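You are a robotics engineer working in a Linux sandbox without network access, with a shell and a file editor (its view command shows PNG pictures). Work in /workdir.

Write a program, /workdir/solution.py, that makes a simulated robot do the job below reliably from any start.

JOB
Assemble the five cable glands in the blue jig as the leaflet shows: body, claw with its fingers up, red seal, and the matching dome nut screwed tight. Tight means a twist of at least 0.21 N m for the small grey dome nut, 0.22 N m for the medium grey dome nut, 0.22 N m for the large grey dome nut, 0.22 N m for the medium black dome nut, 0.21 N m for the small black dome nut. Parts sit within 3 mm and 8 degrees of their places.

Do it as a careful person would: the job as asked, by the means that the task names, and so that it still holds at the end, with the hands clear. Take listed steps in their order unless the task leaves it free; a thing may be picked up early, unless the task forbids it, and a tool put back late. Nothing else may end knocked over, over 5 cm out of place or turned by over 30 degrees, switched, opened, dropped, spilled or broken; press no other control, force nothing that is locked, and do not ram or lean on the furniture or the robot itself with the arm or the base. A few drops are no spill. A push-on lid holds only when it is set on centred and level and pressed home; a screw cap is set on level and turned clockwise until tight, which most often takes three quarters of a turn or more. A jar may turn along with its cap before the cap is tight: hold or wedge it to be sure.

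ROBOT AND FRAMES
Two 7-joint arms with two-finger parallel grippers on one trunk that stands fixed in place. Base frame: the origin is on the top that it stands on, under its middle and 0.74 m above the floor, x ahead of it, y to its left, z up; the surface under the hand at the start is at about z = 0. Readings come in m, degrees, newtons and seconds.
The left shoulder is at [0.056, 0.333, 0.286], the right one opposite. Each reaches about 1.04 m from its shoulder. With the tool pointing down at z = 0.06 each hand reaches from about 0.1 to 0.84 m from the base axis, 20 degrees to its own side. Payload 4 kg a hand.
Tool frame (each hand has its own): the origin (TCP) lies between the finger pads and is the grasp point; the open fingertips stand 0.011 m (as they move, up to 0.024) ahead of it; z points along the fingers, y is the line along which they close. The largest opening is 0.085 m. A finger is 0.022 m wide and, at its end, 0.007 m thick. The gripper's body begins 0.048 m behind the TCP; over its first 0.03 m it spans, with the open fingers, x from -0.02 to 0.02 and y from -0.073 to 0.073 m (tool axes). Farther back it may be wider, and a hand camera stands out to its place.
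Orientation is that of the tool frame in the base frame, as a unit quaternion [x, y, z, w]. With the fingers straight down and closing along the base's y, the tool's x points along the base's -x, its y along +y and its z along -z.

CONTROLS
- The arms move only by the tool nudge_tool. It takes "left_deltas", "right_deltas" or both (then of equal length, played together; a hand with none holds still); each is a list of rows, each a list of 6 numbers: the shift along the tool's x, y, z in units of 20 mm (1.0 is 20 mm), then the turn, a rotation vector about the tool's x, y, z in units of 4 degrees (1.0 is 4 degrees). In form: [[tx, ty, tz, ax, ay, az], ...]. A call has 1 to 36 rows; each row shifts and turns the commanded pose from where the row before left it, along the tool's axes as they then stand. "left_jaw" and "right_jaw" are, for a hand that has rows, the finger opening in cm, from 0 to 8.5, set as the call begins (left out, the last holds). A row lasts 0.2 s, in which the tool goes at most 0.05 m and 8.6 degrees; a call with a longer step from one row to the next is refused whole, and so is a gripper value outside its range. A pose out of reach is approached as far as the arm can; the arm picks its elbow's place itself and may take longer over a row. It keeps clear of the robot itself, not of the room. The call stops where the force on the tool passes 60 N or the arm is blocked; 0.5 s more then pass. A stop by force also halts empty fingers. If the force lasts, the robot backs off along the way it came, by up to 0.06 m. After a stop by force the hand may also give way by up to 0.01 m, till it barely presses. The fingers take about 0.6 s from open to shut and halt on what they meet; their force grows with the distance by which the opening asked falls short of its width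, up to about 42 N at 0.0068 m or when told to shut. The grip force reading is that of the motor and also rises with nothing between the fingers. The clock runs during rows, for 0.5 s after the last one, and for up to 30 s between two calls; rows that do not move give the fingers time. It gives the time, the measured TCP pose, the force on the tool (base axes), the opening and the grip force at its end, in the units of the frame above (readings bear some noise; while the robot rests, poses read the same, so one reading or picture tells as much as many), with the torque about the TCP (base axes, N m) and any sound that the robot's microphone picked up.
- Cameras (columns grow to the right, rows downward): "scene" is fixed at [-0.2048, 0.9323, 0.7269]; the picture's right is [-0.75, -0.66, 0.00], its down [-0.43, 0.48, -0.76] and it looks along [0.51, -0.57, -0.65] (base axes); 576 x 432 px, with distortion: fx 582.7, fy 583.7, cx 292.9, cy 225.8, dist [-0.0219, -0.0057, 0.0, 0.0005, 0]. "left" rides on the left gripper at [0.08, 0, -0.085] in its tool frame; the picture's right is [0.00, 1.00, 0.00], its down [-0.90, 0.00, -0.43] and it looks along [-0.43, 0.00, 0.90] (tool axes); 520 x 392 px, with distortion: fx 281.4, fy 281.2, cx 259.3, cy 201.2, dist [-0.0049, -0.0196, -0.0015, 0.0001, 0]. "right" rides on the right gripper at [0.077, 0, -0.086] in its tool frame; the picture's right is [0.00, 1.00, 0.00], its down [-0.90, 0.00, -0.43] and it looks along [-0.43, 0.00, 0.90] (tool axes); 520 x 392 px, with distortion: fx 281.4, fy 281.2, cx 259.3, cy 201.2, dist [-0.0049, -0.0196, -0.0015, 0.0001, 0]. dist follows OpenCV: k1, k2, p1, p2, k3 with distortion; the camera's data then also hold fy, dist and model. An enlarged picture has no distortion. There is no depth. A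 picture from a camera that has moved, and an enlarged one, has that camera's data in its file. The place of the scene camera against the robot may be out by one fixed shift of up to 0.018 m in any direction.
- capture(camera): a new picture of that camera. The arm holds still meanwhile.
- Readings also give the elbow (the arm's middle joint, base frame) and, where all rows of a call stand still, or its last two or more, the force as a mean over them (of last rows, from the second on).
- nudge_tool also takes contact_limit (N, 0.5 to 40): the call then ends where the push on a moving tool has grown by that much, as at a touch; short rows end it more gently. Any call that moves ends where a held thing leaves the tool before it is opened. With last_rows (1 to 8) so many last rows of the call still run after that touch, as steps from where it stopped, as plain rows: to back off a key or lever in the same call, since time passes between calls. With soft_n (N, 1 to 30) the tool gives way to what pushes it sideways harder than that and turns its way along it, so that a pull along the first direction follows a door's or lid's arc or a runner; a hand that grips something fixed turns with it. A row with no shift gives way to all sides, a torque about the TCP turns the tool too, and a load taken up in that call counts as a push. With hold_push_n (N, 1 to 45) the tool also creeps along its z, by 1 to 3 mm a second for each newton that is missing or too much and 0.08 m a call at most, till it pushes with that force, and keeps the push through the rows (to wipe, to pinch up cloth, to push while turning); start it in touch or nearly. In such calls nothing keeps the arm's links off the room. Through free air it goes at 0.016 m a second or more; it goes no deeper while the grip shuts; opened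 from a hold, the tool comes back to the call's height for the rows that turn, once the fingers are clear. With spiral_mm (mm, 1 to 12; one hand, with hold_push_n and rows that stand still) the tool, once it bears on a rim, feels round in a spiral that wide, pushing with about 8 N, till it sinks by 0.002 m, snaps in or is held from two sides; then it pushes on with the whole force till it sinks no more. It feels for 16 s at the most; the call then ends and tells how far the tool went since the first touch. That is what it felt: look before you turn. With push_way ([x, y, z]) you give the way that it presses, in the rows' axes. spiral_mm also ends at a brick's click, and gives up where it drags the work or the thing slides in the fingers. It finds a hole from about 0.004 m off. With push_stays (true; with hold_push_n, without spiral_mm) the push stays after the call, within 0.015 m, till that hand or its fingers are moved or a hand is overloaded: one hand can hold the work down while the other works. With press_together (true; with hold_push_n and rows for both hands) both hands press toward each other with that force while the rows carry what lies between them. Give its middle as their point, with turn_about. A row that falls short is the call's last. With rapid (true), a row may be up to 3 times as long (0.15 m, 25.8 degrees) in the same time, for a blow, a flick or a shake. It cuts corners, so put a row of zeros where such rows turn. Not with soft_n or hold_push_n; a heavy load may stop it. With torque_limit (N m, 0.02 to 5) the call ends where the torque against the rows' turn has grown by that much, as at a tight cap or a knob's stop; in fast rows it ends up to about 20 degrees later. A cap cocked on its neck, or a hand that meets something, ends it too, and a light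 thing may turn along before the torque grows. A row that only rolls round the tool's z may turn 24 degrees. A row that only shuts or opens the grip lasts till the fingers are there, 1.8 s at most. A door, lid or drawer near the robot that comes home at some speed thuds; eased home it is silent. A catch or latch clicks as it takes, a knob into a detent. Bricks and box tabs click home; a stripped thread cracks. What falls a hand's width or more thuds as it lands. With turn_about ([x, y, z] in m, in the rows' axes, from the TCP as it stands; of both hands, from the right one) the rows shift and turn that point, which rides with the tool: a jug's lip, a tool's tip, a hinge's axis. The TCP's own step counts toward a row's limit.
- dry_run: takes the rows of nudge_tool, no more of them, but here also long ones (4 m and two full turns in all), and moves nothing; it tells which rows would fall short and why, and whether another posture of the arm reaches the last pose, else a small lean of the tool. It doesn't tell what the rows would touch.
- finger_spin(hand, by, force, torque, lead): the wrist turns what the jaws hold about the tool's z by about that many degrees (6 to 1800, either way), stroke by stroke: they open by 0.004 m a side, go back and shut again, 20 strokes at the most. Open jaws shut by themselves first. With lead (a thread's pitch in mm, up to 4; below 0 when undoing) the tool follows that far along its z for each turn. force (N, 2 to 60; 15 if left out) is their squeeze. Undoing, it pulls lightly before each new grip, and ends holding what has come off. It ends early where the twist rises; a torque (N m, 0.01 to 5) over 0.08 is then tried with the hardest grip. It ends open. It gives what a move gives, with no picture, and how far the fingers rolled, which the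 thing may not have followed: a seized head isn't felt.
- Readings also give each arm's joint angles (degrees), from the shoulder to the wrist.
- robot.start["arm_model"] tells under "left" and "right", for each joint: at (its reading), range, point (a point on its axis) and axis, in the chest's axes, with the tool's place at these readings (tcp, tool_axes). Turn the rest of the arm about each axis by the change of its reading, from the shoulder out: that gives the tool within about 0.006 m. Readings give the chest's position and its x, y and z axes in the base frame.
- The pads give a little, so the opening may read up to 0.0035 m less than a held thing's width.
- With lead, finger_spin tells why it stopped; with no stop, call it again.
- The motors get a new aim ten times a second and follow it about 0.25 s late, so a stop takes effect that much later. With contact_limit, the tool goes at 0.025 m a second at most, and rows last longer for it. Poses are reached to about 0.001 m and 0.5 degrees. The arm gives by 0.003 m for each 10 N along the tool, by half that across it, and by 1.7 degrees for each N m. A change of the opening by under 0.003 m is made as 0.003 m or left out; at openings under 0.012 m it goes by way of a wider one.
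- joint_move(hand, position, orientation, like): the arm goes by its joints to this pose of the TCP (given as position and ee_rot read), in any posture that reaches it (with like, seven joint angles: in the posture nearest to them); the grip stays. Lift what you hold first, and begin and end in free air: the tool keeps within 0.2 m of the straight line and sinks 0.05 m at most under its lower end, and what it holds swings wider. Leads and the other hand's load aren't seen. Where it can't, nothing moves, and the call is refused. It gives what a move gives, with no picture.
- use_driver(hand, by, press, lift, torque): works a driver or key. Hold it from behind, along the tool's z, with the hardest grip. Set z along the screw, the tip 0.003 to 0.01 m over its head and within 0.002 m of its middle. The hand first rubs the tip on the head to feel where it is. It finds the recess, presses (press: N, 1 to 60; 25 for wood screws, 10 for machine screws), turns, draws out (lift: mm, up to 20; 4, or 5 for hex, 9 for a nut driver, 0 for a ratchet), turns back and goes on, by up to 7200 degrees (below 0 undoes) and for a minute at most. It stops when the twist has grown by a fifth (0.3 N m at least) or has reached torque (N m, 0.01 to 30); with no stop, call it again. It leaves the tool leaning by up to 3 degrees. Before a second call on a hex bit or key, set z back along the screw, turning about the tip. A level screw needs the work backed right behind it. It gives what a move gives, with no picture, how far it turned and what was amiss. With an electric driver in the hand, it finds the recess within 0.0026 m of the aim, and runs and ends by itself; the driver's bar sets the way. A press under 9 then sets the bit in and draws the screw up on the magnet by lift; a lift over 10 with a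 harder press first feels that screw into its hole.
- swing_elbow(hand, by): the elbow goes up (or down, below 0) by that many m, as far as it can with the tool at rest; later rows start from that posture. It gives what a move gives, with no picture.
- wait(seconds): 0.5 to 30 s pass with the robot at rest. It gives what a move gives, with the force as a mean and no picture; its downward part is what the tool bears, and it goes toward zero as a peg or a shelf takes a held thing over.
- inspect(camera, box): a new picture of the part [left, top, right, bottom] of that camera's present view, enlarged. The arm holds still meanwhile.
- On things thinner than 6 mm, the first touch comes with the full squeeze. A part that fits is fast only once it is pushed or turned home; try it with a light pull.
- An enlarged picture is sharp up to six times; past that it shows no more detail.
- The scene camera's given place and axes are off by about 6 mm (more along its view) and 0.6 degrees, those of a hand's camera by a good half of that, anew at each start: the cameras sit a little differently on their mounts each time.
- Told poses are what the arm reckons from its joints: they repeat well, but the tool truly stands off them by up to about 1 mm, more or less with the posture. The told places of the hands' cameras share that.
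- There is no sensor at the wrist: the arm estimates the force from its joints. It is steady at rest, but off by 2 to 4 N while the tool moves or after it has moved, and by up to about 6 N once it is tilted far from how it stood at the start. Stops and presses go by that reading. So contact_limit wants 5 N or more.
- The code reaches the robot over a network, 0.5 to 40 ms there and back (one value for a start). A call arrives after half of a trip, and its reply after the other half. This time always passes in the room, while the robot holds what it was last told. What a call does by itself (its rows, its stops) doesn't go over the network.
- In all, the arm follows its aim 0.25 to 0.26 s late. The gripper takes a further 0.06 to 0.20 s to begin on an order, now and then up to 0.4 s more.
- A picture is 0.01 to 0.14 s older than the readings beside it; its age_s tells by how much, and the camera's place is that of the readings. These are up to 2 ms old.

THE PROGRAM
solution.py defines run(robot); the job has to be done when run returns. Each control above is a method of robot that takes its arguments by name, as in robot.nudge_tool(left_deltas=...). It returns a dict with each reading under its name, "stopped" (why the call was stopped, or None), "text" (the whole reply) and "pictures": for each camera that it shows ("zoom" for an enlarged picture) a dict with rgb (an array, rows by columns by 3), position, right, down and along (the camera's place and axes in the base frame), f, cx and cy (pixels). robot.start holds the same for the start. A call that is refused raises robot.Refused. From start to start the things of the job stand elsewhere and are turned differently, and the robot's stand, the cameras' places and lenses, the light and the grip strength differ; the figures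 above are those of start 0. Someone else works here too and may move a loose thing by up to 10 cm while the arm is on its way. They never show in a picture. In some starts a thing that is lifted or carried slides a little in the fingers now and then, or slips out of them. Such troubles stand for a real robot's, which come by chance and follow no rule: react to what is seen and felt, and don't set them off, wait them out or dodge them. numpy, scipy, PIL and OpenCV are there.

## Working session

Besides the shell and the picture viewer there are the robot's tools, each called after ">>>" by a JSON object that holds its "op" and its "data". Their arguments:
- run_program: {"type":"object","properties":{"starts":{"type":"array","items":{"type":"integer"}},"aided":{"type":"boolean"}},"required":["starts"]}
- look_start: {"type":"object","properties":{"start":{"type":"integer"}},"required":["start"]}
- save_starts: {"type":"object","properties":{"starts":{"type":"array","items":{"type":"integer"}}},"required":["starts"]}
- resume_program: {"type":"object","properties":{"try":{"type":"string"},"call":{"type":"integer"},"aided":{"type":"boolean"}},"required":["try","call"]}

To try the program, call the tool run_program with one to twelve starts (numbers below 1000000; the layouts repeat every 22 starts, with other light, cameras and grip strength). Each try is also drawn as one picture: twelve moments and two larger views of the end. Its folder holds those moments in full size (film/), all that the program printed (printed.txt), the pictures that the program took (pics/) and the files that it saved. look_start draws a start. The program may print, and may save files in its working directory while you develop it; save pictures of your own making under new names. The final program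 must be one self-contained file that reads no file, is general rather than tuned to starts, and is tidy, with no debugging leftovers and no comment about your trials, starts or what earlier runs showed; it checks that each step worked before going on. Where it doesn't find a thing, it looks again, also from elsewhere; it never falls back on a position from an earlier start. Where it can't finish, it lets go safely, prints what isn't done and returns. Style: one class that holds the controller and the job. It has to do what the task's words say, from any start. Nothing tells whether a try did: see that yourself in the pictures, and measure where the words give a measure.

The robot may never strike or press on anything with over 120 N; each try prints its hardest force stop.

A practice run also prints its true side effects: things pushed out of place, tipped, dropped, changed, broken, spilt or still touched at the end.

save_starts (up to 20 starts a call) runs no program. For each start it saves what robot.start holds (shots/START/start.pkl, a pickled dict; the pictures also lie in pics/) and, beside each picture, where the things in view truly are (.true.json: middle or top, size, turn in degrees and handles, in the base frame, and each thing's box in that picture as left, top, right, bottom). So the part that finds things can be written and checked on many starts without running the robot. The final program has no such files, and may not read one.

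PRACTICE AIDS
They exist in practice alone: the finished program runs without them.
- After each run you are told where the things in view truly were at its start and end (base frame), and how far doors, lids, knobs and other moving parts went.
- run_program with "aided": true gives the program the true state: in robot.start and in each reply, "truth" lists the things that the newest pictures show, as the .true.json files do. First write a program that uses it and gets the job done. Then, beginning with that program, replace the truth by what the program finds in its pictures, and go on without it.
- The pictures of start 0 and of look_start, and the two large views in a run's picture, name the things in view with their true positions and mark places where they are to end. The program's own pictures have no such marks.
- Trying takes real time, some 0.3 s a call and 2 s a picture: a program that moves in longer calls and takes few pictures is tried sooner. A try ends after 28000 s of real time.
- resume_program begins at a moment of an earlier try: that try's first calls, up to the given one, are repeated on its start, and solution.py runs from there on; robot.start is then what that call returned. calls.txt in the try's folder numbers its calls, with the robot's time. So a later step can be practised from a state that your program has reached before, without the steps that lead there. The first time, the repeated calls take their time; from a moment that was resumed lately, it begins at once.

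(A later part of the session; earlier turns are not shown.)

View /tmp/m.png

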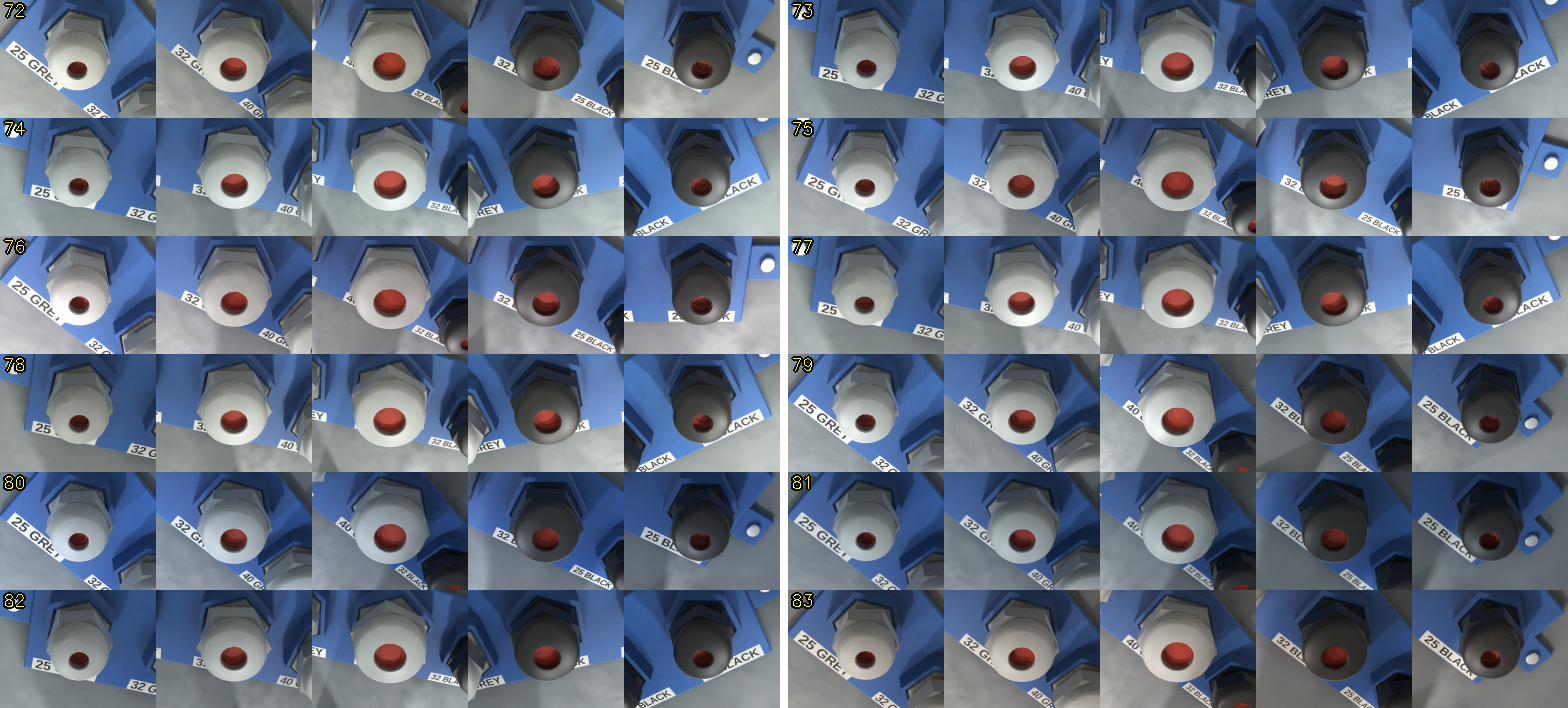

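```bash
cd /workdir && cp -r src src_032 && cat src/b_vis.py
```

```text
# ---------------------------------------------------------------- geometry

def unit(v):
    return v / np.maximum(np.linalg.norm(v, axis=-1, keepdims=True), 1e-12)


def spin(vector):
    """Rotation matrix of a rotation vector in radians."""
    return cv2.Rodrigues(np.asarray(vector, float))[0]


def yawed(degrees):
    return spin(UP * np.radians(degrees))


def wrap(angle, period=360.0):
    return (angle + period / 2) % period - period / 2


def hex_radius(x, y):
    x, y = np.abs(x), np.abs(y)
    return np.maximum(x, 0.5 * x + 0.8660254 * y)


def shape(kind, size):
    """A thing in its own frame: solids (inner, outer, bottom, top) and edges (radius, height), round and hexagonal."""
    flat, neck, bore, ring = ACROSS_FLATS[size] / 2, NECK[size], BORE[size], RING[size]
    wall, hole, stub = ring - 0.0027, HOLE[size], STUB[size]
    form = SimpleNamespace(tubes=[], hexagons=[], circles=[], underside=[], loops=[], dome=None)
    if kind == "pocket":
        form.hexagons = [(flat + 0.0016, flat + 0.0046, 0.004, RIM)]
        form.loops = [(flat + 0.0046, RIM), (flat + 0.0016, RIM), (flat + 0.0005, RIM - 0.0015)]
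    elif kind == "body":
        form.tubes = [(wall, stub, 0.0008, 0.020), (bore, neck, 0.016, 0.030), (wall, stub - 0.0008, 0, 0.002)]
        form.hexagons = [(wall, flat, 0.0093, 0.0163)]
        form.circles = [(neck - 0.001, 0.030), (neck, 0.0295), (bore, 0.030), (neck, 0.0188), (wall, 0.0205), (wall, 0.0006)]
        form.underside = [(stub - 0.0008, 0), (stub, 0.0008), (stub, 0.0093)]
        form.loops = [(flat, 0.0163), (flat, 0.0093)]
    elif kind == "claw":
        form.tubes = [(wall, ring, 0, 0.018)]
        form.circles = [(ring - 0.0003, 0.018), (wall, 0.018), (ring, COLLAR), (ring, 0), (wall, 0)]
    elif kind == "seal":
        form.tubes = [(0, wall - 0.001, 0, 0.012), (0, ring, 0.012, 0.016)]
        form.circles = [(ring - 0.0002, 0.0155), (RECESS[size], 0.016), (wall - 0.001, 0)]
        form.underside = [(ring - 0.0002, 0.0123)]
    else:
        form.tubes = [(neck, flat - 0.0005, 0.013, 0.020), (hole, flat - 0.003, 0.0225, 0.025)]
        form.hexagons = [(neck, flat, 0, 0.013)]
        form.circles = [(hole + 0.0002, 0.025), (hole, 0.022)]
        form.underside = [(neck + 0.0003, 0)]
        form.loops = [(flat, 0.0132), (flat, 0)]
        form.dome = (flat - 0.0003 - DOME, 0.025 - DOME)
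    return form


def inside(form, points, slack=3e-4):
    x, y, z = points[..., 0], points[..., 1], points[..., 2]
    r = np.hypot(x, y)
    hit = np.zeros(r.shape, bool)
    for solids, extent in ((form.tubes, r), (form.hexagons, hex_radius(x, y))):
        for inner, outer, low, high in solids:
            hit |= (extent > inner + slack) & (extent < outer - slack) & (z > low + slack) & (z < high - slack)
    if form.dome:
        radius, height = form.dome
        hit |= np.hypot(r - radius, z - height) < DOME - slack
    return hit


def line(start, end, step):
    count = max(2, int(np.linalg.norm(end - start) / step))
    points = start + (end - start) * ((np.arange(count) + 0.5) / count)[:, None]
    return points, np.tile(unit(end - start), (count, 1))


def circle(radius, z, step):
    a = np.linspace(0, 2 * np.pi, max(12, int(2 * np.pi * radius / step)), endpoint=False)
    return (np.c_[radius * np.cos(a), radius * np.sin(a), np.full(len(a), z)],
            np.c_[-np.sin(a), np.cos(a), np.zeros(len(a))])


def hex_corners(flat, z):
    a = np.radians(np.arange(30, 391, 60))
    return np.c_[np.cos(a), np.sin(a), 0 * a] * flat / 0.8660254 + z * UP


def joined(curves):
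    return tuple(np.vstack(column) for column in zip(*curves))


def as_seen(points, eye):
    """The points as a camera at eye sees them, laid on the plane through the origin that faces it."""
    across = unit(np.cross(eye, [0.3, 0.7, 0.1]))
    flat = (points - eye) * (eye @ eye) / ((eye - points) @ eye)[:, None]
    return flat @ np.array([across, np.cross(unit(eye), across)]).T


def dome_outline(form, eye, step):
    radius, height = form.dome
    rings = [(radius + DOME * np.cos(a), height + DOME * np.sin(a)) for a in np.radians(np.arange(0, 91, 15))]
    points = np.vstack([circle(r, z, r / 10)[0] for r, z in rings + [(radius + DOME, form.loops[0][1])]])
    corners = points[cv2.convexHull(as_seen(points, eye).astype(np.float32), returnPoints=False).ravel()]
    sides = np.roll(corners, -1, 0) - corners
    ends = np.cumsum(np.linalg.norm(sides, axis=1))
    marks = np.arange(0, ends[-1], step)
    i = np.searchsorted(ends, marks)
    points = corners[i] + sides[i] - unit(sides[i]) * (ends[i] - marks)[:, None]
    above = points[:, 2] > form.loops[0][1] + 0.0005
    return points[above], unit(sides[i])[above]


def edges_of(form, eye, step):
    """All edges and silhouettes of a form seen from eye, hidden ones too, each as points and tangents."""
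    curves = [circle(radius, z, step) for radius, z in form.circles + form.underside * bool(unit(eye)[2] < 0.4)]
    for flat, z in form.loops:
        corners = hex_corners(flat, z)
        curves.append(joined(line(corners[i], corners[i + 1], step) for i in range(6)))
    if form.dome:
        curves.append(dome_outline(form, eye, step))
    distance, bearing = np.hypot(*eye[:2]), np.arctan2(eye[1], eye[0])
    if distance > max(0.05, 0.3 * abs(eye[2])):
        for _, flat, low, high in form.hexagons:
            curves.append(joined(line(a, b, step) for a, b in zip(hex_corners(flat, low)[:6], hex_corners(flat, high))))
        for _, radius, low, high in form.tubes[:0 if form.dome else 2]:
            sides = [radius * np.array([np.cos(a), np.sin(a), 0])
                     for a in bearing + np.arccos(radius / distance) * np.array([1, -1])]
            curves.append(joined(line(side + low * UP, side + high * UP, step) for side in sides))
    return curves


def covered(form, points, eye):
    rays = points[:, None] + unit(eye - points)[:, None] * np.arange(0.0008, 0.05, 0.0014)[:, None]
    return inside(form, rays).any(1)


def period_of(kind, size):
    """The turn about its axis, in degrees, after which a part looks the same; 0 for a round one."""
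    return 60 if kind in HEXAGONAL else 360 / CLAW_FINGERS[size] if kind == "claw" else 0


def slitted(points, tangents, size, step):
    """A claw's edges with the gaps between its fingers cut in."""
    period, half = np.radians(period_of("claw", size)), SLIT / 2 / RING[size]
    solid = (abs(wrap(np.arctan2(points[:, 1], points[:, 0]), period)) > 1.5 * half) | (points[:, 2] < HEIGHT["claw"] - 0.0002)
    sides = [RING[size] * np.array([np.cos(a), np.sin(a), 0]) for gap in np.arange(CLAW_FINGERS[size]) * period for a in (gap - half, gap + half)]
    return joined([(points[solid], tangents[solid])] + [line(side + COLLAR * UP, side + HEIGHT["claw"] * UP, 2 * step) for side in sides])


def contour(kind, size, eye, step=0.001, slits=False):
    """Points and tangents of the edges of a thing that show from eye, evenly spread in the picture, in its own frame."""
    form = shape(kind, size)
    points, tangents = joined(edges_of(form, eye, step))
    if slits and kind == "claw":
        points, tangents = slitted(points, tangents, size, step)
    length = np.linalg.norm(np.cross(tangents, unit(eye - points)), axis=1) * ~covered(form, points, eye)
    kept = np.flatnonzero(np.diff(np.floor(np.cumsum(length) + 0.5), prepend=0))
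    if abs(unit(eye)[2]) < 0.5:
        kept = np.delete(kept, cKDTree(as_seen(points[kept], eye)).query_pairs(0.45 * step, output_type="ndarray")[:, 1])
    return points[kept], tangents[kept]


@lru_cache(maxsize=None)
def skin(kind, size):
    """Points on the outside of a part, in its own frame."""
    form = shape(kind, size)
    rings = [circle(outer, z, outer / 3.9)[0] for _, outer, low, high in form.tubes for z in np.linspace(low, high, 5)]
    rings += [hex_corners(outer, z) for _, outer, low, high in form.hexagons for z in np.linspace(low, high, 5)]
    return np.vstack(rings)


def middle_of(part):
    return part.centre + HEIGHT[part.kind] / 2 * part.turn[:, 2]


def heading_of(turn):
    return np.degrees(np.arctan2(turn[1, 0], turn[0, 0]))


def tilt_of(turn):
    return np.degrees(np.arccos(np.clip(turn[2, 2], -1, 1)))


# ---------------------------------------------------------------- pictures

def edge_field(rgb, valid=None):
    """Edge direction as a doubled angle, scaled to at most 1 for a plain edge; also the edge strength."""
    smooth = cv2.GaussianBlur(np.sqrt(rgb + 6), (0, 0), 0.8)
    dx, dy = cv2.Sobel(smooth, -1, 1, 0) / 8, cv2.Sobel(smooth, -1, 0, 1) / 8
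    xx, yy, xy = (dx * dx).mean(2), (dy * dy).mean(2), (dx * dy).mean(2)
    floor = 5 * np.quantile((xx + yy)[valid], 0.4) + 0.07 ** 2
    return (np.dstack([xx - yy, 2 * xy]) / (xx + yy + floor)[..., None]).astype(np.float32), np.dstack([xx, yy, xy])


def make_camera(picture, error):
    """The camera of a picture, corrected by error: a shift and a turn in the camera's own axes."""
    axes = unit(np.array([picture["right"], picture["down"], picture["along"]], float))
    return SimpleNamespace(
        eye=np.array(picture["position"], float) + axes.T @ error[:3], axes=spin(error[3:]) @ axes,
        focus=np.array([picture["f"], picture.get("fy", picture["f"])]),
        centre=np.array([picture["cx"], picture["cy"]]), bend=picture.get("dist", [0, 0])[:2])


def make_view(picture, error=np.zeros(6)):
    view = make_camera(picture, error)
    view.picture, view.rgb = picture, np.asarray(picture["rgb"], np.float32)
    view.edges, view.tensor = edge_field(view.rgb)
    view.hidden = lambda points: np.zeros(len(points), bool)
    return view


def project(view, points):
    local = (points - view.eye) @ view.axes.T
    flat = local[..., :2] / np.maximum(local[..., 2:], 1e-3)
    r2 = np.minimum((flat ** 2).sum(-1, keepdims=True), 2.0)
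    return flat * (1 + view.bend[0] * r2 + view.bend[1] * r2 ** 2) * view.focus + view.centre


def in_picture(view, pixels, border=2):
    return ((pixels >= border) & (pixels <= np.array(view.rgb.shape[1::-1]) - 1 - border)).all(-1)


def on_plane(view, pixels, z):
    rays = np.c_[(np.atleast_2d(pixels) - view.centre) / view.focus, np.ones(len(np.atleast_2d(pixels)))] @ view.axes
    return view.eye + rays * (z - view.eye[2]) / np.minimum(rays[:, 2:], -0.2)


def sample(image, pixels):
    pixels = pixels.astype(np.float32)
    grid = pixels.reshape(-1, pixels.shape[-2], 2)
    return cv2.remap(image, grid, None, cv2.INTER_LINEAR).reshape(pixels.shape[:-1] + image.shape[2:])


def edge_normals(view, points, tangents):
    pixels = project(view, points)
    along = unit(project(view, points + 1e-4 * tangents) - pixels)
    return pixels, np.stack([along[..., 1], -along[..., 0]], -1)


def edge_response(view, pixels, normals):
    """How plainly an edge with the given normals shows at the pixels, from -1 to 1."""
    field = sample(view.edges, pixels)
    nx, ny = normals[..., 0], normals[..., 1]
    return field[..., 0] * (nx * nx - ny * ny) + field[..., 1] * 2 * nx * ny


def nearest_edges(view, pixels, normals, reach):
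    """Offset along the normals to the strongest edge within reach pixels, and how plain that edge is."""
    steps = np.linspace(-reach, reach, 13)
    tensor = sample(view.tensor, pixels[:, None] + normals[:, None] * steps[:, None])
    nx, ny = normals[:, :1], normals[:, 1:]
    strength = np.sqrt(np.maximum(tensor[..., 0] * nx * nx + tensor[..., 1] * ny * ny + 2 * tensor[..., 2] * nx * ny, 0))
    peak = strength.argmax(1)
    rows, k = np.arange(len(peak)), np.clip(peak, 1, 11)
    before, at, after = strength[rows, k - 1], strength[rows, k], strength[rows, k + 1]
    offset = steps[k] + (steps[1] - steps[0]) * np.clip((after - before) / (4 * at - 2 * before - 2 * after + 1e-9), -1, 1)
    plain = edge_response(view, pixels + normals * offset[:, None], normals)
    return offset, np.maximum(plain, 0) * (k == peak)


def shift(direction, reach):
    return np.r_[np.asarray(direction, float) * reach, 0, 0, 0]


def swing(axis, degrees, about=(0, 0, 0)):
    turn = np.asarray(axis, float) * np.radians(degrees)
    return np.r_[np.cross(about, turn), turn]


def level_freedoms(thing, reach, degrees=6):
    return [shift((1, 0, 0), reach), shift((0, 1, 0), reach)] + [swing(thing.turn[:, 2], degrees)] * (thing.kind in HEXAGONAL)


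def outline_of(thing, step=0.001, slits=False):
    return partial(contour, thing.kind, thing.size, step=step, slits=slits)


def shown_edges(view, outline, centre, turn):
    """The edges of a model that a view shows: points (from the centre) and tangents, their pixels and normals."""
    points, tangents = (array @ turn.T for array in outline(turn.T @ (view.eye - centre)))
    pixels, normals = edge_normals(view, centre + points, tangents)
    shown = in_picture(view, pixels) & ~view.hidden(centre + points)
    return points[shown], tangents[shown], pixels[shown], normals[shown]


def summed_response(view, pixels, normals, offsets, spacing):
    """The edge response summed over the pixels, for each row of offsets along their normals."""
    reach = int(np.abs(offsets).max()) + 2
    along = normals[:, None] * np.arange(-reach, reach + 1)[:, None]
    profile = cv2.GaussianBlur(edge_response(view, pixels[:, None] + along, normals[:, None]),
                               (int(spacing) * 2 + 3, 1), 0.35 * spacing + 0.3)
    return profile[np.arange(len(pixels)), np.rint(offsets).astype(int) + reach].sum(1)


def fit(views, outline, centre, turn, freedoms):
    """Moves a model within the freedoms (shifts and swings about its centre) until its edges lie on the pictures'.

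    outline(eye) gives the model's edges in its own frame. Up to four freedoms are searched from end to end,
    more are only followed downhill. Returns the centre, the rotation and the mean edge response.
    """
    freedoms = np.array(freedoms)
    count = {1: 41, 2: 21, 3: 13, 4: 9}.get(len(freedoms), 0)
    trials = np.array(list(product(np.linspace(-1, 1, count), repeat=len(freedoms))), np.float32)
    scale, polishes = 1.0, 3 if count else 6
    while True:
        seen = []
        for view in views:
            points, _, pixels, normals = shown_edges(view, outline, centre, turn)
            if len(points) < 20:
                return centre, turn, 0.0
            moved = centre + points + 1e-2 * (freedoms[:, None, :3] + np.cross(freedoms[:, None, 3:], points))
            seen.append((view, pixels, normals, ((project(view, moved) - pixels) * normals).sum(-1) * 1e2))
        if not polishes:
            return centre, turn, float(np.mean([edge_response(*edges[:3]).mean() for edges in seen]))
        slopes = np.hstack([edges[3] for edges in seen])
        spacing = np.sqrt((slopes ** 2).mean(1)).max() * scale * 2 / (count - 1)
        if spacing > 0.5:
            response = sum(summed_response(*edges, trials @ (slope * scale).astype(np.float32), spacing) for *edges, slope in seen)
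            step = scale * trials[response.argmax()]
            scale *= 2.6 / (count - 1)
        else:
            offset, weight = np.hstack([nearest_edges(*edges[:3], max(3.0, polishes)) for edges in seen])
            weighted = slopes * weight / (1 + (offset / max(polishes - 2, 1)) ** 2)
            step = np.linalg.solve(weighted @ slopes.T + 10 * np.eye(len(slopes)), weighted @ offset)
            polishes -= 1
        move = step @ freedoms
        centre, turn = centre + move[:3], spin(move[3:]) @ turn


def traced(view, outline, centre, turn):
    """A model's edges, in its own frame, moved onto the plain edges that a picture shows near them."""
    points, tangents, pixels, normals = shown_edges(view, outline, centre, turn)
    offset, plain = nearest_edges(view, pixels, normals, 5.0)
    depth = (centre + points - view.eye) @ view.axes[2]
    points = points + (normals * (offset * depth)[:, None] / view.focus) @ view.axes[:2]
    return points[plain > 0.5] @ turn, tangents[plain > 0.5] @ turn


def finger_gaps(view, size, centre):
    """How far the row of gaps on top of an upright claw stands out from other patterns along that ring."""
    rings = np.array([circle(radius, HEIGHT["claw"], radius / 25)[0] for radius in RING[size] - 0.0005 * np.arange(1, 5)])
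    shade = np.log(sample(view.rgb, project(view, centre + rings)) + 8).mean((0, 2))
    waves = 2 * abs(np.fft.rfft(shade)) / len(shade)
    others = waves[CLAW_FINGERS[size] + np.r_[-7:-2, 3:8]]
    return waves[CLAW_FINGERS[size]] / (np.sqrt((others ** 2).mean()) + 0.004)
```

```bash
cd /workdir && cat src/c_find.py src/d_arm.py
```

```text
# ---------------------------------------------------------------- finding parts

def grid(low, high, z, pitch):
    """Points on a level plane; rows run along x, columns along y."""
    x, y = np.meshgrid(np.arange(low[0], high[0], pitch), np.arange(low[1], high[1], pitch), indexing="ij")
    return np.dstack([x, y, np.full(x.shape, z)])


def flatten(view, points):
    """The picture's colours at the points of a grid, and where it shows them."""
    pixels = project(view, points)
    pitch = np.linalg.norm(points[0, 0] - points[0, 1])
    shrink = pitch * view.focus[0] / np.linalg.norm(view.eye - points.mean((0, 1)))
    rgb = cv2.GaussianBlur(view.rgb, (0, 0), 0.4 * shrink) if shrink > 1.3 else view.rgb
    local = (points - view.eye) @ view.axes.T
    return sample(rgb, pixels), in_picture(view, pixels) & (local[..., 1] < CLEAR_OF_FINGERS * local[..., 2])


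def footprint(view, z):
    height, width = view.rgb.shape[:2]
    corners = on_plane(view, np.array([[0, 0], [width, 0], [0, height], [width, height]], float), z)[:, :2]
    return corners.min(0), corners.max(0)


@lru_cache(maxsize=None)
def stock_contour(kind, size, bearing, slant, slits=False):
    a, b = np.radians(bearing), np.radians(slant)
    return contour(kind, size, 0.3 * np.array([np.cos(a) * np.sin(b), np.sin(a) * np.sin(b), np.cos(b)]), 0.002, slits)


def quick_contour(kind, size, centre, turn, eye):
    """Contour in the base frame for a part at centre with rotation turn, from a stock of viewing angles."""
    local = turn.T @ (eye - centre)
    bearing = np.degrees(np.arctan2(local[1], local[0]))
    slant = 5 * round(np.degrees(np.arctan2(np.hypot(*local[:2]), local[2])) / 5)
    rest = wrap(bearing, 60) if kind in HEXAGONAL else 0
    points, tangents = stock_contour(kind, size, 10 * round(rest / 10), slant)
    turn = turn @ yawed(bearing - rest)
    return centre + points @ turn.T, tangents @ turn.T


def top_circles(kind, size):
    return {"body": (NECK[size], BORE[size]), "claw": (RING[size], RING[size] - 0.003),
            "seal": (RING[size],), "nut": (HOLE[size],)}[kind]


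def circle_candidates(view):
    """Yields kind, size and foot point wherever the top circles of an upright part seem to show."""
    z, pitch = 0.02, 0.0007
    points = grid(*footprint(view, z), z, pitch)
    rgb, valid = flatten(view, points)
    field = edge_field(rgb, valid)[0] * cv2.erode(valid.astype(np.uint8), np.ones((5, 5)))[..., None]
    row, column = np.mgrid[-36:37, -36:37]
    distance, angle = np.hypot(row, column) * pitch, np.arctan2(row, column)
    for kind, size in product(KINDS, range(3)):
        scale = (view.eye[2] - z) / (view.eye[2] - HEIGHT[kind])
        weight = sum(np.exp(-((distance - r * scale) / 0.0005) ** 2) for r in top_circles(kind, size))
        weight /= weight.sum()
        score = sum(cv2.filter2D(field[..., i], -1, (weight * wave(2 * angle)).astype(np.float32),
                                 borderType=cv2.BORDER_CONSTANT) for i, wave in enumerate((np.cos, np.sin)))
        peaks = np.argwhere((score > 0.42) & (score == cv2.dilate(score, np.ones((9, 9)))))
        for i, j in sorted(peaks, key=lambda at: -score[tuple(at)])[:12]:
            top = view.eye + (points[i, j] - view.eye) / scale
            yield kind, size, top * [1, 1, 0]


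def top_colour(view, kind, size, centre, turn):
    flat = ACROSS_FLATS[size] / 2
    radius = {"body": (NECK[size] + BORE[size]) / 2, "claw": RING[size] - 0.0015,
              "seal": RING[size] - 0.003, "nut": (HOLE[size] + flat - DOME) / 2}[kind]
    rim = centre + circle(radius, HEIGHT[kind], 0.001)[0] @ turn.T
    return np.quantile(sample(view.rgb, project(view, rim)), 0.65, axis=0)


def hue_of(rgb, table):
    """Red and blue share of colours, taken against the grey of the table."""
    r, g, b = np.moveaxis((rgb + 4) / (table + 4), -1, 0)
    return np.log(r / g), np.log(b / r)


def table_colour(view, centre):
    around = np.vstack([circle(r, 0, 0.004)[0] for r in (0.04, 0.05, 0.06, 0.07)]) + centre * [1, 1, 0]
    pixels = project(view, around)
    colours = sample(view.rgb, pixels)[in_picture(view, pixels)]
    plain = colours.max(1) < 1.45 * colours.min(1) + 4
    return np.median(colours[plain] if plain.sum() > 20 else view.rgb.reshape(-1, 3), axis=0)


def find_parts(view):
    """Upright parts on the table that the picture shows in full."""
    shifts = np.array([(x, y, 0) for x in (-7e-4, 0, 7e-4) for y in (-7e-4, 0, 7e-4)])[:, None]
    found = []
    for kind, size, centre in circle_candidates(view):
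        table = table_colour(view, centre)
        colour = top_colour(view, kind, size, centre, np.eye(3))
        red, blue = hue_of(colour, table)
        shade = np.log((colour.mean() + 1) / (table.mean() + 1))
        if (red > 0.5) != (kind == "seal") or blue > 0.6 or kind == "claw" and shade < 0:
            continue
        best = (-1,)
        for yaw in range(0, 60 if kind in HEXAGONAL else 1, 5):
            points, tangents = quick_contour(kind, size, centre, yawed(yaw), view.eye)
            pixels, normals = edge_normals(view, points + shifts, tangents)
            scores = edge_response(view, pixels, normals).mean(1)
            best = max(best, (scores.max(), yaw, int(scores.argmax()), len(points), in_picture(view, pixels).all()))
        score, yaw, nudge, count, whole = best
        centre = centre + shifts[nudge, 0]
        gaps = kind == "claw" and finger_gaps(view, size, centre) > 3.5
        if score > 0.4 and gaps == (kind == "claw"):
            found.append(SimpleNamespace(
                kind=kind, size=size, black=bool(kind in HEXAGONAL and shade < -0.1), centre=centre,
                turn=yawed(yaw), score=score, whole=whole,
                evidence=score + 0.1 * gaps + 0.04 * np.log(count) - 0.5 * np.linalg.norm(view.eye - centre)))
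    kept = []
    for part in sorted(found, key=lambda p: -p.evidence):
        if not any(overlap(part, other) for other in kept):
            kept.append(part)
    return [part for part in kept if part.whole]


def changes(rgb, before):
    """Where a picture differs from an earlier one of the same view, widened by a few pixels."""
    now, then = (np.sqrt(cv2.GaussianBlur(image, (0, 0), 1) + 6) for image in (rgb, before))
    beyond = np.maximum(now - cv2.dilate(then, np.ones((5, 5))), cv2.erode(then, np.ones((5, 5))) - now)
    return cv2.dilate((beyond.max(2) > 0.6).astype(np.uint8), np.ones((11, 11)))


def attitudes(kind, size):
    """Yields rotations of a part in all attitudes, each with its edges (from its middle) as seen from above."""
    for slant in range(0, 181, 15):
        count = max(1, round(20 * np.sin(np.radians(slant))))
        for bearing in np.unique(np.linspace(0, period_of(kind, size), 3 if count > 1 else 6, endpoint=False)):
            points, tangents = stock_contour(kind, size, bearing, slant, slits=True)
            for heading in np.arange(count) * 360 / count:
                turn = yawed(heading) @ spin([0, -np.radians(slant), 0]) @ yawed(-bearing)
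                yield turn, (points - HEIGHT[kind] / 2 * UP) @ turn.T, tangents @ turn.T


def likely_poses(view, part, point, cells, pitch):
    """Foot points and rotations, best first, at which a part may lie with its middle about as high as a point near it.

    The picture is laid out so that a part keeps its shape all over it, and matched with the part in every attitude.
    """
    height = view.eye[2] - point[2]
    offset = (point - view.eye)[:2]
    middle = unit(offset) * height * np.arcsinh(np.linalg.norm(offset) / height)
    chart = grid(middle - cells * pitch / 2, middle + (cells - 0.5) * pitch / 2, 0, pitch)
    points = view.eye - height * UP + unit(chart) * height * np.sinh(np.linalg.norm(chart, axis=-1, keepdims=True) / height)
    rgb, valid = flatten(view, points)
    field = edge_field(rgb, valid)[0] * (valid * sample(view.unexplained, project(view, points)))[..., None]
    field = cv2.GaussianBlur(field.astype(np.float32), (0, 0), 0.0008 / pitch)
    spectrum, matches = fft2(field[..., 0] + 1j * field[..., 1]), []
    for turn, edges, tangents in attitudes(part.kind, part.size):
        places = np.rint(edges[:, :2] / (1 - edges[:, 2:] / height) / pitch).astype(int) % cells
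        kernel = np.zeros((cells, cells), np.complex64)
        np.add.at(kernel, tuple(places.T), (unit(tangents[:, :2]) @ [1, -1j]) ** 2 / len(edges))
        score = ifft2(spectrum * fft2(kernel).conj()).real
        spot = points[np.unravel_index(score.argmax(), score.shape)]
        turn = spin(np.cross(UP, unit(view.eye - spot))) @ turn
        matches.append((score.max(), spot - HEIGHT[part.kind] / 2 * turn[:, 2], turn))
    return [match[1:] for match in sorted(matches, key=lambda match: -match[0])]


def distinct(poses, part, count):
    """The first poses of a part that differ from one another in place or attitude."""
    kept = []
    for pose in poses:
        if len(kept) < count and not any(np.linalg.norm(pose[0] - other[0]) < HEIGHT[part.kind]
                                         and pose[1][:, 2] @ other[1][:, 2] > 0.93 for other in kept):
            kept.append(pose)
    return kept


def fit_freely(views, part, centre, turn, eye):
    """Fits a part in all its freedoms, from a pose that is about right as seen from eye."""
    outline, half = outline_of(part, 0.0015, slits=True), HEIGHT[part.kind] / 2
    ray = unit(eye - centre - half * turn[:, 2])
    across = unit(np.cross(ray, [1, 0, 0]))
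    sides = across, np.cross(ray, across)
    centre, turn, _ = fit(views, outline, centre, turn, [shift(ray, 0.03 if len(views) > 1 else 0.018)])
    centre, turn, _ = fit(views, outline, centre, turn, [shift(side, 0.002) for side in sides] + [swing(ray, 12, half * turn[:, 2])])
    roll = [swing(turn[:, 2], min(20, period_of(part.kind, part.size) / 2))] * (part.kind != "seal")
    centre, turn, _ = fit(views, outline, centre, turn, [swing(axis, 12, half * turn[:, 2]) for axis in turn.T[:2]] + roll)
    centre, turn, score = fit(views, outline, centre, turn, [shift(axis, 0.001) for axis in np.eye(3)]
                              + [swing(axis, 4, half * turn[:, 2]) for axis in turn.T[:2 + len(roll)]])
    shown = len(shown_edges(views[-1], outline, centre, turn)[0]) / max(len(outline(turn.T @ (views[-1].eye - centre))[0]), 1)
    return centre, turn, score * min(shown / 0.5, 1)


def flipped(part, centre, turn):
    return centre + HEIGHT[part.kind] * turn[:, 2], turn * [1, -1, -1]


def girth(part):
    return RING[part.size] if part.kind in ("claw", "seal") else ACROSS_FLATS[part.size] / 2


def sort_of(part):
    return part.kind, part.size, part.black


def needs_of(pocket):
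    """The sorts of part that a pocket still lacks, in their order."""
    return [(kind, pocket.size, pocket.black and kind in HEXAGONAL) for kind in KINDS[len(pocket.stack):]]


def takes(pocket, part):
    return needs_of(pocket)[:1] == [sort_of(part)]


def overlap(part, other):
    return np.linalg.norm((part.centre - other.centre)[:2]) < 0.8 * (girth(part) + girth(other))


def without(things, *gone):
    return [thing for thing in things if not any(thing is other for other in gone)]


def blobs(mask):
    count, labels = cv2.connectedComponents(mask)
    return [labels == label for label in range(1, count)]


def find_furniture(views, jig, parts):
    """Big bright things round the jig: leaflet boards as boxes in the jig's frame, and the rest as columns."""
    local = grid((-0.3, -0.6), (0.36, 0.45), 0, 0.003)
    points, seen, bright = jig.centre + local @ jig.turn.T, 0, 0
    for view in views:
        rgb, valid = flatten(view, points)
        near = valid & (abs(local[..., 0]) < 0.17) & (abs(local[..., 1]) < 0.3)
        if near.sum() > 1000:
            seen, bright = seen + valid, bright + (valid & (rgb.mean(2) > 1.55 * np.median(rgb[near].mean(1))))
    share = bright / np.maximum(seen, 1)
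    for part in parts:
        share *= np.linalg.norm(points - part.centre, axis=-1) > girth(part) + 0.008
    mask = cv2.morphologyEx((share > 0.6).astype(np.uint8), cv2.MORPH_CLOSE, np.ones((5, 5)))
    fronts = mask * np.roll((share < 0.15) & (seen > 0), 4, 0) * (local[..., 0] > 0.1)
    fronts = cv2.morphologyEx(fronts.astype(np.uint8), cv2.MORPH_CLOSE, np.ones((1, 15)))
    boards, clutter = [], []
    for blob in blobs(cv2.morphologyEx(fronts, cv2.MORPH_OPEN, np.ones((1, 41)))):
        low, high = local[blob].min(0), local[blob].max(0)
        boards.append((low - [0.003, 0.006, 1], np.array([low[0] + BOARD_DEPTH, high[1] + 0.006, BOARD_HEIGHT])))
    for blob in blobs(mask):
        middle, radius = cv2.minEnclosingCircle(points[blob][:, :2].astype(np.float32))
        if 0.05 < radius < 0.1 and blob.sum() * 0.003 ** 2 > 1.3 * radius ** 2:
            clutter.append((np.array(middle), radius, 0.03))
    return boards, clutter


def find_plate(view):
    """Middle of the pocket row and rotation of the jig (x away from its labels), or None."""
    pitch = 0.002
    low, high = footprint(view, 0.008)
    points = grid(np.maximum(low, view.eye[:2] - 0.5), np.minimum(high, view.eye[:2] + 0.5), 0.008, pitch)
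    rgb, valid = flatten(view, points)
    table = np.median(rgb[valid], axis=0)
    blue = cv2.morphologyEx(((hue_of(rgb, table)[1] > 0.55) & valid).astype(np.uint8), cv2.MORPH_CLOSE, np.ones((3, 3)))
    labels = cv2.connectedComponents(blue)[1]
    for label in np.argsort(-np.bincount(labels.ravel())[1:])[:4] + 1:
        spots = points[labels == label][:, :2]
        if len(spots) * pitch ** 2 < 0.018:
            break
        corners = cv2.boxPoints(cv2.minAreaRect(spots.astype(np.float32)))
        across, along = sorted((corners[1] - corners[0], corners[2] - corners[1]), key=np.linalg.norm)
        if 0.07 < np.linalg.norm(across) < 0.11 and 0.35 < np.linalg.norm(along) < 0.45:
            centre, turn = np.r_[corners.mean(0), 0], spin(UP * np.arctan2(across[1], across[0]))
            local = (points - centre) @ turn
            strip = (abs(local[..., 1]) < 0.18) & (abs(abs(local[..., 0]) - 0.033) < 0.005)
            if rgb[strip & (local[..., 0] > 0)][:, 0].mean() > rgb[strip & (local[..., 0] < 0)][:, 0].mean():
                turn = turn @ yawed(180)
            return SimpleNamespace(centre=centre + 0.004 * turn[:, 0], turn=turn)
    return None


# ---------------------------------------------------------------- the arm

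def facing(yaw, lean=0.0):
    """Tool orientation: fingers down, camera side toward yaw, fingers leaning toward that side by lean."""
    return yawed(yaw) @ np.diag([1.0, -1.0, -1.0]) @ spin([0, np.radians(lean), 0])


def bearing_of(point):
    return np.degrees(np.arctan2(point[..., 1] - SHOULDER[1], point[..., 0] - SHOULDER[0]))


def fingertip(opening):
    """How far the fingertips stand ahead of the TCP at an opening."""
    return np.sqrt(0.0575 ** 2 - (0.037 - (OPEN - opening) / 2) ** 2) - 0.033


def joints_for(positions, turns):
    """Elbow-up joint angles for tool poses, and a cost that grows toward the arm's limits (infinite beyond)."""
    wrist = positions - HAND * turns[:, :, 2] - SHOULDER
    span, out = np.linalg.norm(wrist, axis=1), np.hypot(wrist[:, 0], wrist[:, 1])
    bend = np.pi - np.arccos(np.clip((UPPER_ARM ** 2 + FOREARM ** 2 - span ** 2) / (2 * UPPER_ARM * FOREARM), -1, 1))
    pitch = np.arctan2(out, wrist[:, 2]) - np.arctan2(FOREARM * np.sin(bend), UPPER_ARM + FOREARM * np.cos(bend))
    heading = np.arctan2(wrist[:, 1], wrist[:, 0])
    local = Rotation.from_euler("ZY", np.c_[heading, pitch + bend]).as_matrix().transpose(0, 2, 1) @ turns
    joints = np.degrees(np.c_[-heading, pitch, 0 * pitch, bend, np.arctan2(local[:, 1, 2], local[:, 0, 2]),
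                              np.arccos(np.clip(local[:, 2, 2], -1, 1)), np.arctan2(-local[:, 2, 1], local[:, 2, 0])])
    spare = np.c_[160 - abs(joints[:, 0]), joints[:, 1] + 30, (143.8 - joints[:, 3]) * 5, joints[:, 3] - 20,
                  115 - abs(joints[:, 4]), (joints[:, 5] - 6) * 2, 112 - joints[:, 5], 166 - abs(joints[:, 6])]
    cost = (np.maximum(1 - spare / 20, 0) ** 2).sum(1)
    return joints, np.where((spare.min(1) > 0) & (out > 0.08), cost, np.inf)


def pose_for(joints):
    shoulder = Rotation.from_euler("ZYZ", joints[:, :3] * [-1, 1, 1], degrees=True)
    elbow = shoulder * Rotation.from_euler("Y", joints[:, 3:4], degrees=True)
    tool = elbow * Rotation.from_euler("ZYZ", joints[:, 4:] - [0, 0, 180], degrees=True)
    return SHOULDER + UPPER_ARM * shoulder.apply(UP) + FOREARM * elbow.apply(UP) + HAND * tool.apply(UP), tool.as_matrix()


def hand_hull(opening):
    """Spheres (x, y, z, radius) in the tool frame that outline the fingers, the palm, the camera and the wrist."""
    tip, half = fingertip(opening), opening / 2
    hull = [(x, side * (half + out), tip - back, 0) for side in (1, -1) for x in np.linspace(-0.011, 0.011, 5)
            for back, out in ((0, 0), (0, 0.0075), (0.011, 0), (0.011, 0.008), (0.016, 0.0135), (0.026, 0.0195))]
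    hull += [(x, side * y, z, 0.008) for side in (1, -1) for x in (-0.01, 0.01)
             for y, z in ((half + 0.018, tip - 0.039), (half + 0.025, tip - 0.051), (0.06, -0.06), (0.066, -0.078))]
    hull += [(0, y, -0.068, 0.021) for y in (-0.03, 0, 0.03)]
    hull += [(0, 0, z, 0.046) for z in (-0.11, -0.15, -0.25, -0.31)]
    hull += [(0.082, 0, -0.1, 0.03), (0.05, 0, -0.11, 0.03), (0, 0, -0.195, 0.075)]
    return np.array(hull)


def box_gap(points, low, high):
    """Distance from points to a box, negative inside."""
    beyond = np.maximum(low - points, points - high)
    return np.linalg.norm(np.maximum(beyond, 0), axis=-1) + np.minimum(beyond.max(-1), 0)


def column_gap(points, centre, radius, top):
    beyond = np.stack([np.linalg.norm(points[..., :2] - centre[:2], axis=-1) - radius, points[..., 2] - top], -1)
    return np.linalg.norm(np.maximum(beyond, 0), axis=-1) + np.minimum(beyond.max(-1), 0)


def robot_gap(points):
    """Distance from points to the arm's own base and to the post between the arms."""
    pole = np.stack([points[..., 0] + 0.35 * np.maximum(points[..., 2] - 0.1, 0), points[..., 1]], -1)
    return np.minimum.reduce([
        column_gap(points, SHOULDER, 0.047, 0.33), np.linalg.norm(points - SHOULDER, axis=-1) - 0.075,
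        box_gap(points, SHOULDER - [0.048, 0.035, 1], SHOULDER + [0, 0.035, -0.13]),
        column_gap(points, np.zeros(2), 0.053, 0.1), np.linalg.norm(pole, axis=-1) - 0.025,
        box_gap(points, np.array([-0.125, -0.029, 0.086]), np.array([0.073, 0.029, 0.109]))])


def between(start, end, step=0.03, degrees=7.0):
    """Poses from start (not included) to end on a straight line, in rows that the arm accepts."""
    twist = Rotation.from_matrix(start[1].T @ end[1]).as_rotvec()
    count = int(max(np.linalg.norm(end[0] - start[0]) / step, np.degrees(np.linalg.norm(twist)) / degrees) + 0.999)
    return [(start[0] + (end[0] - start[0]) * share, start[1] @ spin(twist * share))
            for share in np.arange(1, count + 1) / max(count, 1)]


def arc(start, end, pace):
    """Poses from start to end round the arm's base; with a pace over 1 the reach changes later than the heading."""
    ends, tilts = [], []
    for position, turn in (start, end):
        wrist = position - HAND * turn[:, 2]
        heading, yaw = bearing_of(wrist), yaw_of(turn)
        ends.append([heading, wrap(yaw - heading), np.linalg.norm((wrist - SHOULDER)[:2]), position[2]])
        tilts.append(yawed(-yaw) @ turn)
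    ends, twist = np.array(ends), Rotation.from_matrix(tilts[0].T @ tilts[1]).as_rotvec()

    def pose_at(share):
        eased = share ** pace if pace >= 1 else 1 - (1 - share) ** (1 / pace)
        heading, yaw, reach, height = ends[0] + (ends[1] - ends[0]) * [share, share, eased, share]
        turn = yawed(heading + yaw) @ tilts[0] @ spin(twist * share)
        return (SHOULDER + yawed(heading)[:, 0] * reach + HAND * turn[:, 2]) * [1, 1, 0] + height * UP, turn

    shares = np.linspace(0, 1, 41)
    fine = [pose_at(share) for share in shares]
    rows = np.cumsum([0] + [max(np.linalg.norm(b[0] - a[0]) / 0.03, np.linalg.norm(b[1] - a[1]) / 0.17, 1e-6)
                            for a, b in zip(fine, fine[1:])])
    return [pose_at(share) for share in np.interp(np.linspace(0, rows[-1], int(rows[-1]) + 2)[1:], rows, shares)]


def yaw_of(turn):
    return np.degrees(np.arctan2(turn[0, 1], -turn[1, 1]))


def grip_width(part):
    return 2 * (NECK[part.size] if part.kind == "body" else girth(part))


def grasp_of(part, yaw, lean, higher=0.0):
    """An upright part's foot and rotation in the tool frame when it is gripped with the tool at yaw and lean."""
    turn, slope = facing(yaw, lean), abs(np.sin(np.radians(lean)))
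    corner = max(0.0, 0.011 - 0.0025 / max(slope, 0.01))
    height = TIP[part.kind] + higher + (0.011 - corner) * slope
    touch = np.array([-np.sign(lean) * corner, 0, fingertip(grip_width(part))])
    return touch - turn.T @ UP * height, turn.T @ part.turn


def loose_grasp(part, yaw, lean, height, depth):
    """Grasp and gripped width for a part in any attitude, with the fingertips depth beyond a point of its axis."""
    axes = facing(yaw, lean).T @ part.turn
    points = (skin(part.kind, part.size) - height * UP) @ axes.T
    covered_width = 2 * np.abs(points[(abs(points[:, 0]) < 0.011) & (points[:, 2] < depth), 1]).max(initial=0)
    width = min(covered_width, 2 * girth(part))
    return ((fingertip(width) - depth) * UP - height * axes[:, 2], axes), width


def upright_lean(grasp):
    """The lean of the tool at which a part, held in a grasp, is upright."""
    return np.degrees(np.arctan2(grasp[1][0, 2], -grasp[1][2, 2]))


def tool_pose(grasp, centre, turn):
    """The tool pose that puts a part, held in a grasp, at centre with rotation turn."""
    tool = turn @ grasp[1].T
    return centre - tool @ grasp[0], tool


def way_back(turn):
    """The step back along the tool's axis that gains one unit of height."""
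    return turn[..., 2] / turn[..., 2:, 2]


def stacked(poses):
    return tuple(np.array(column) for column in zip(*poses))
```

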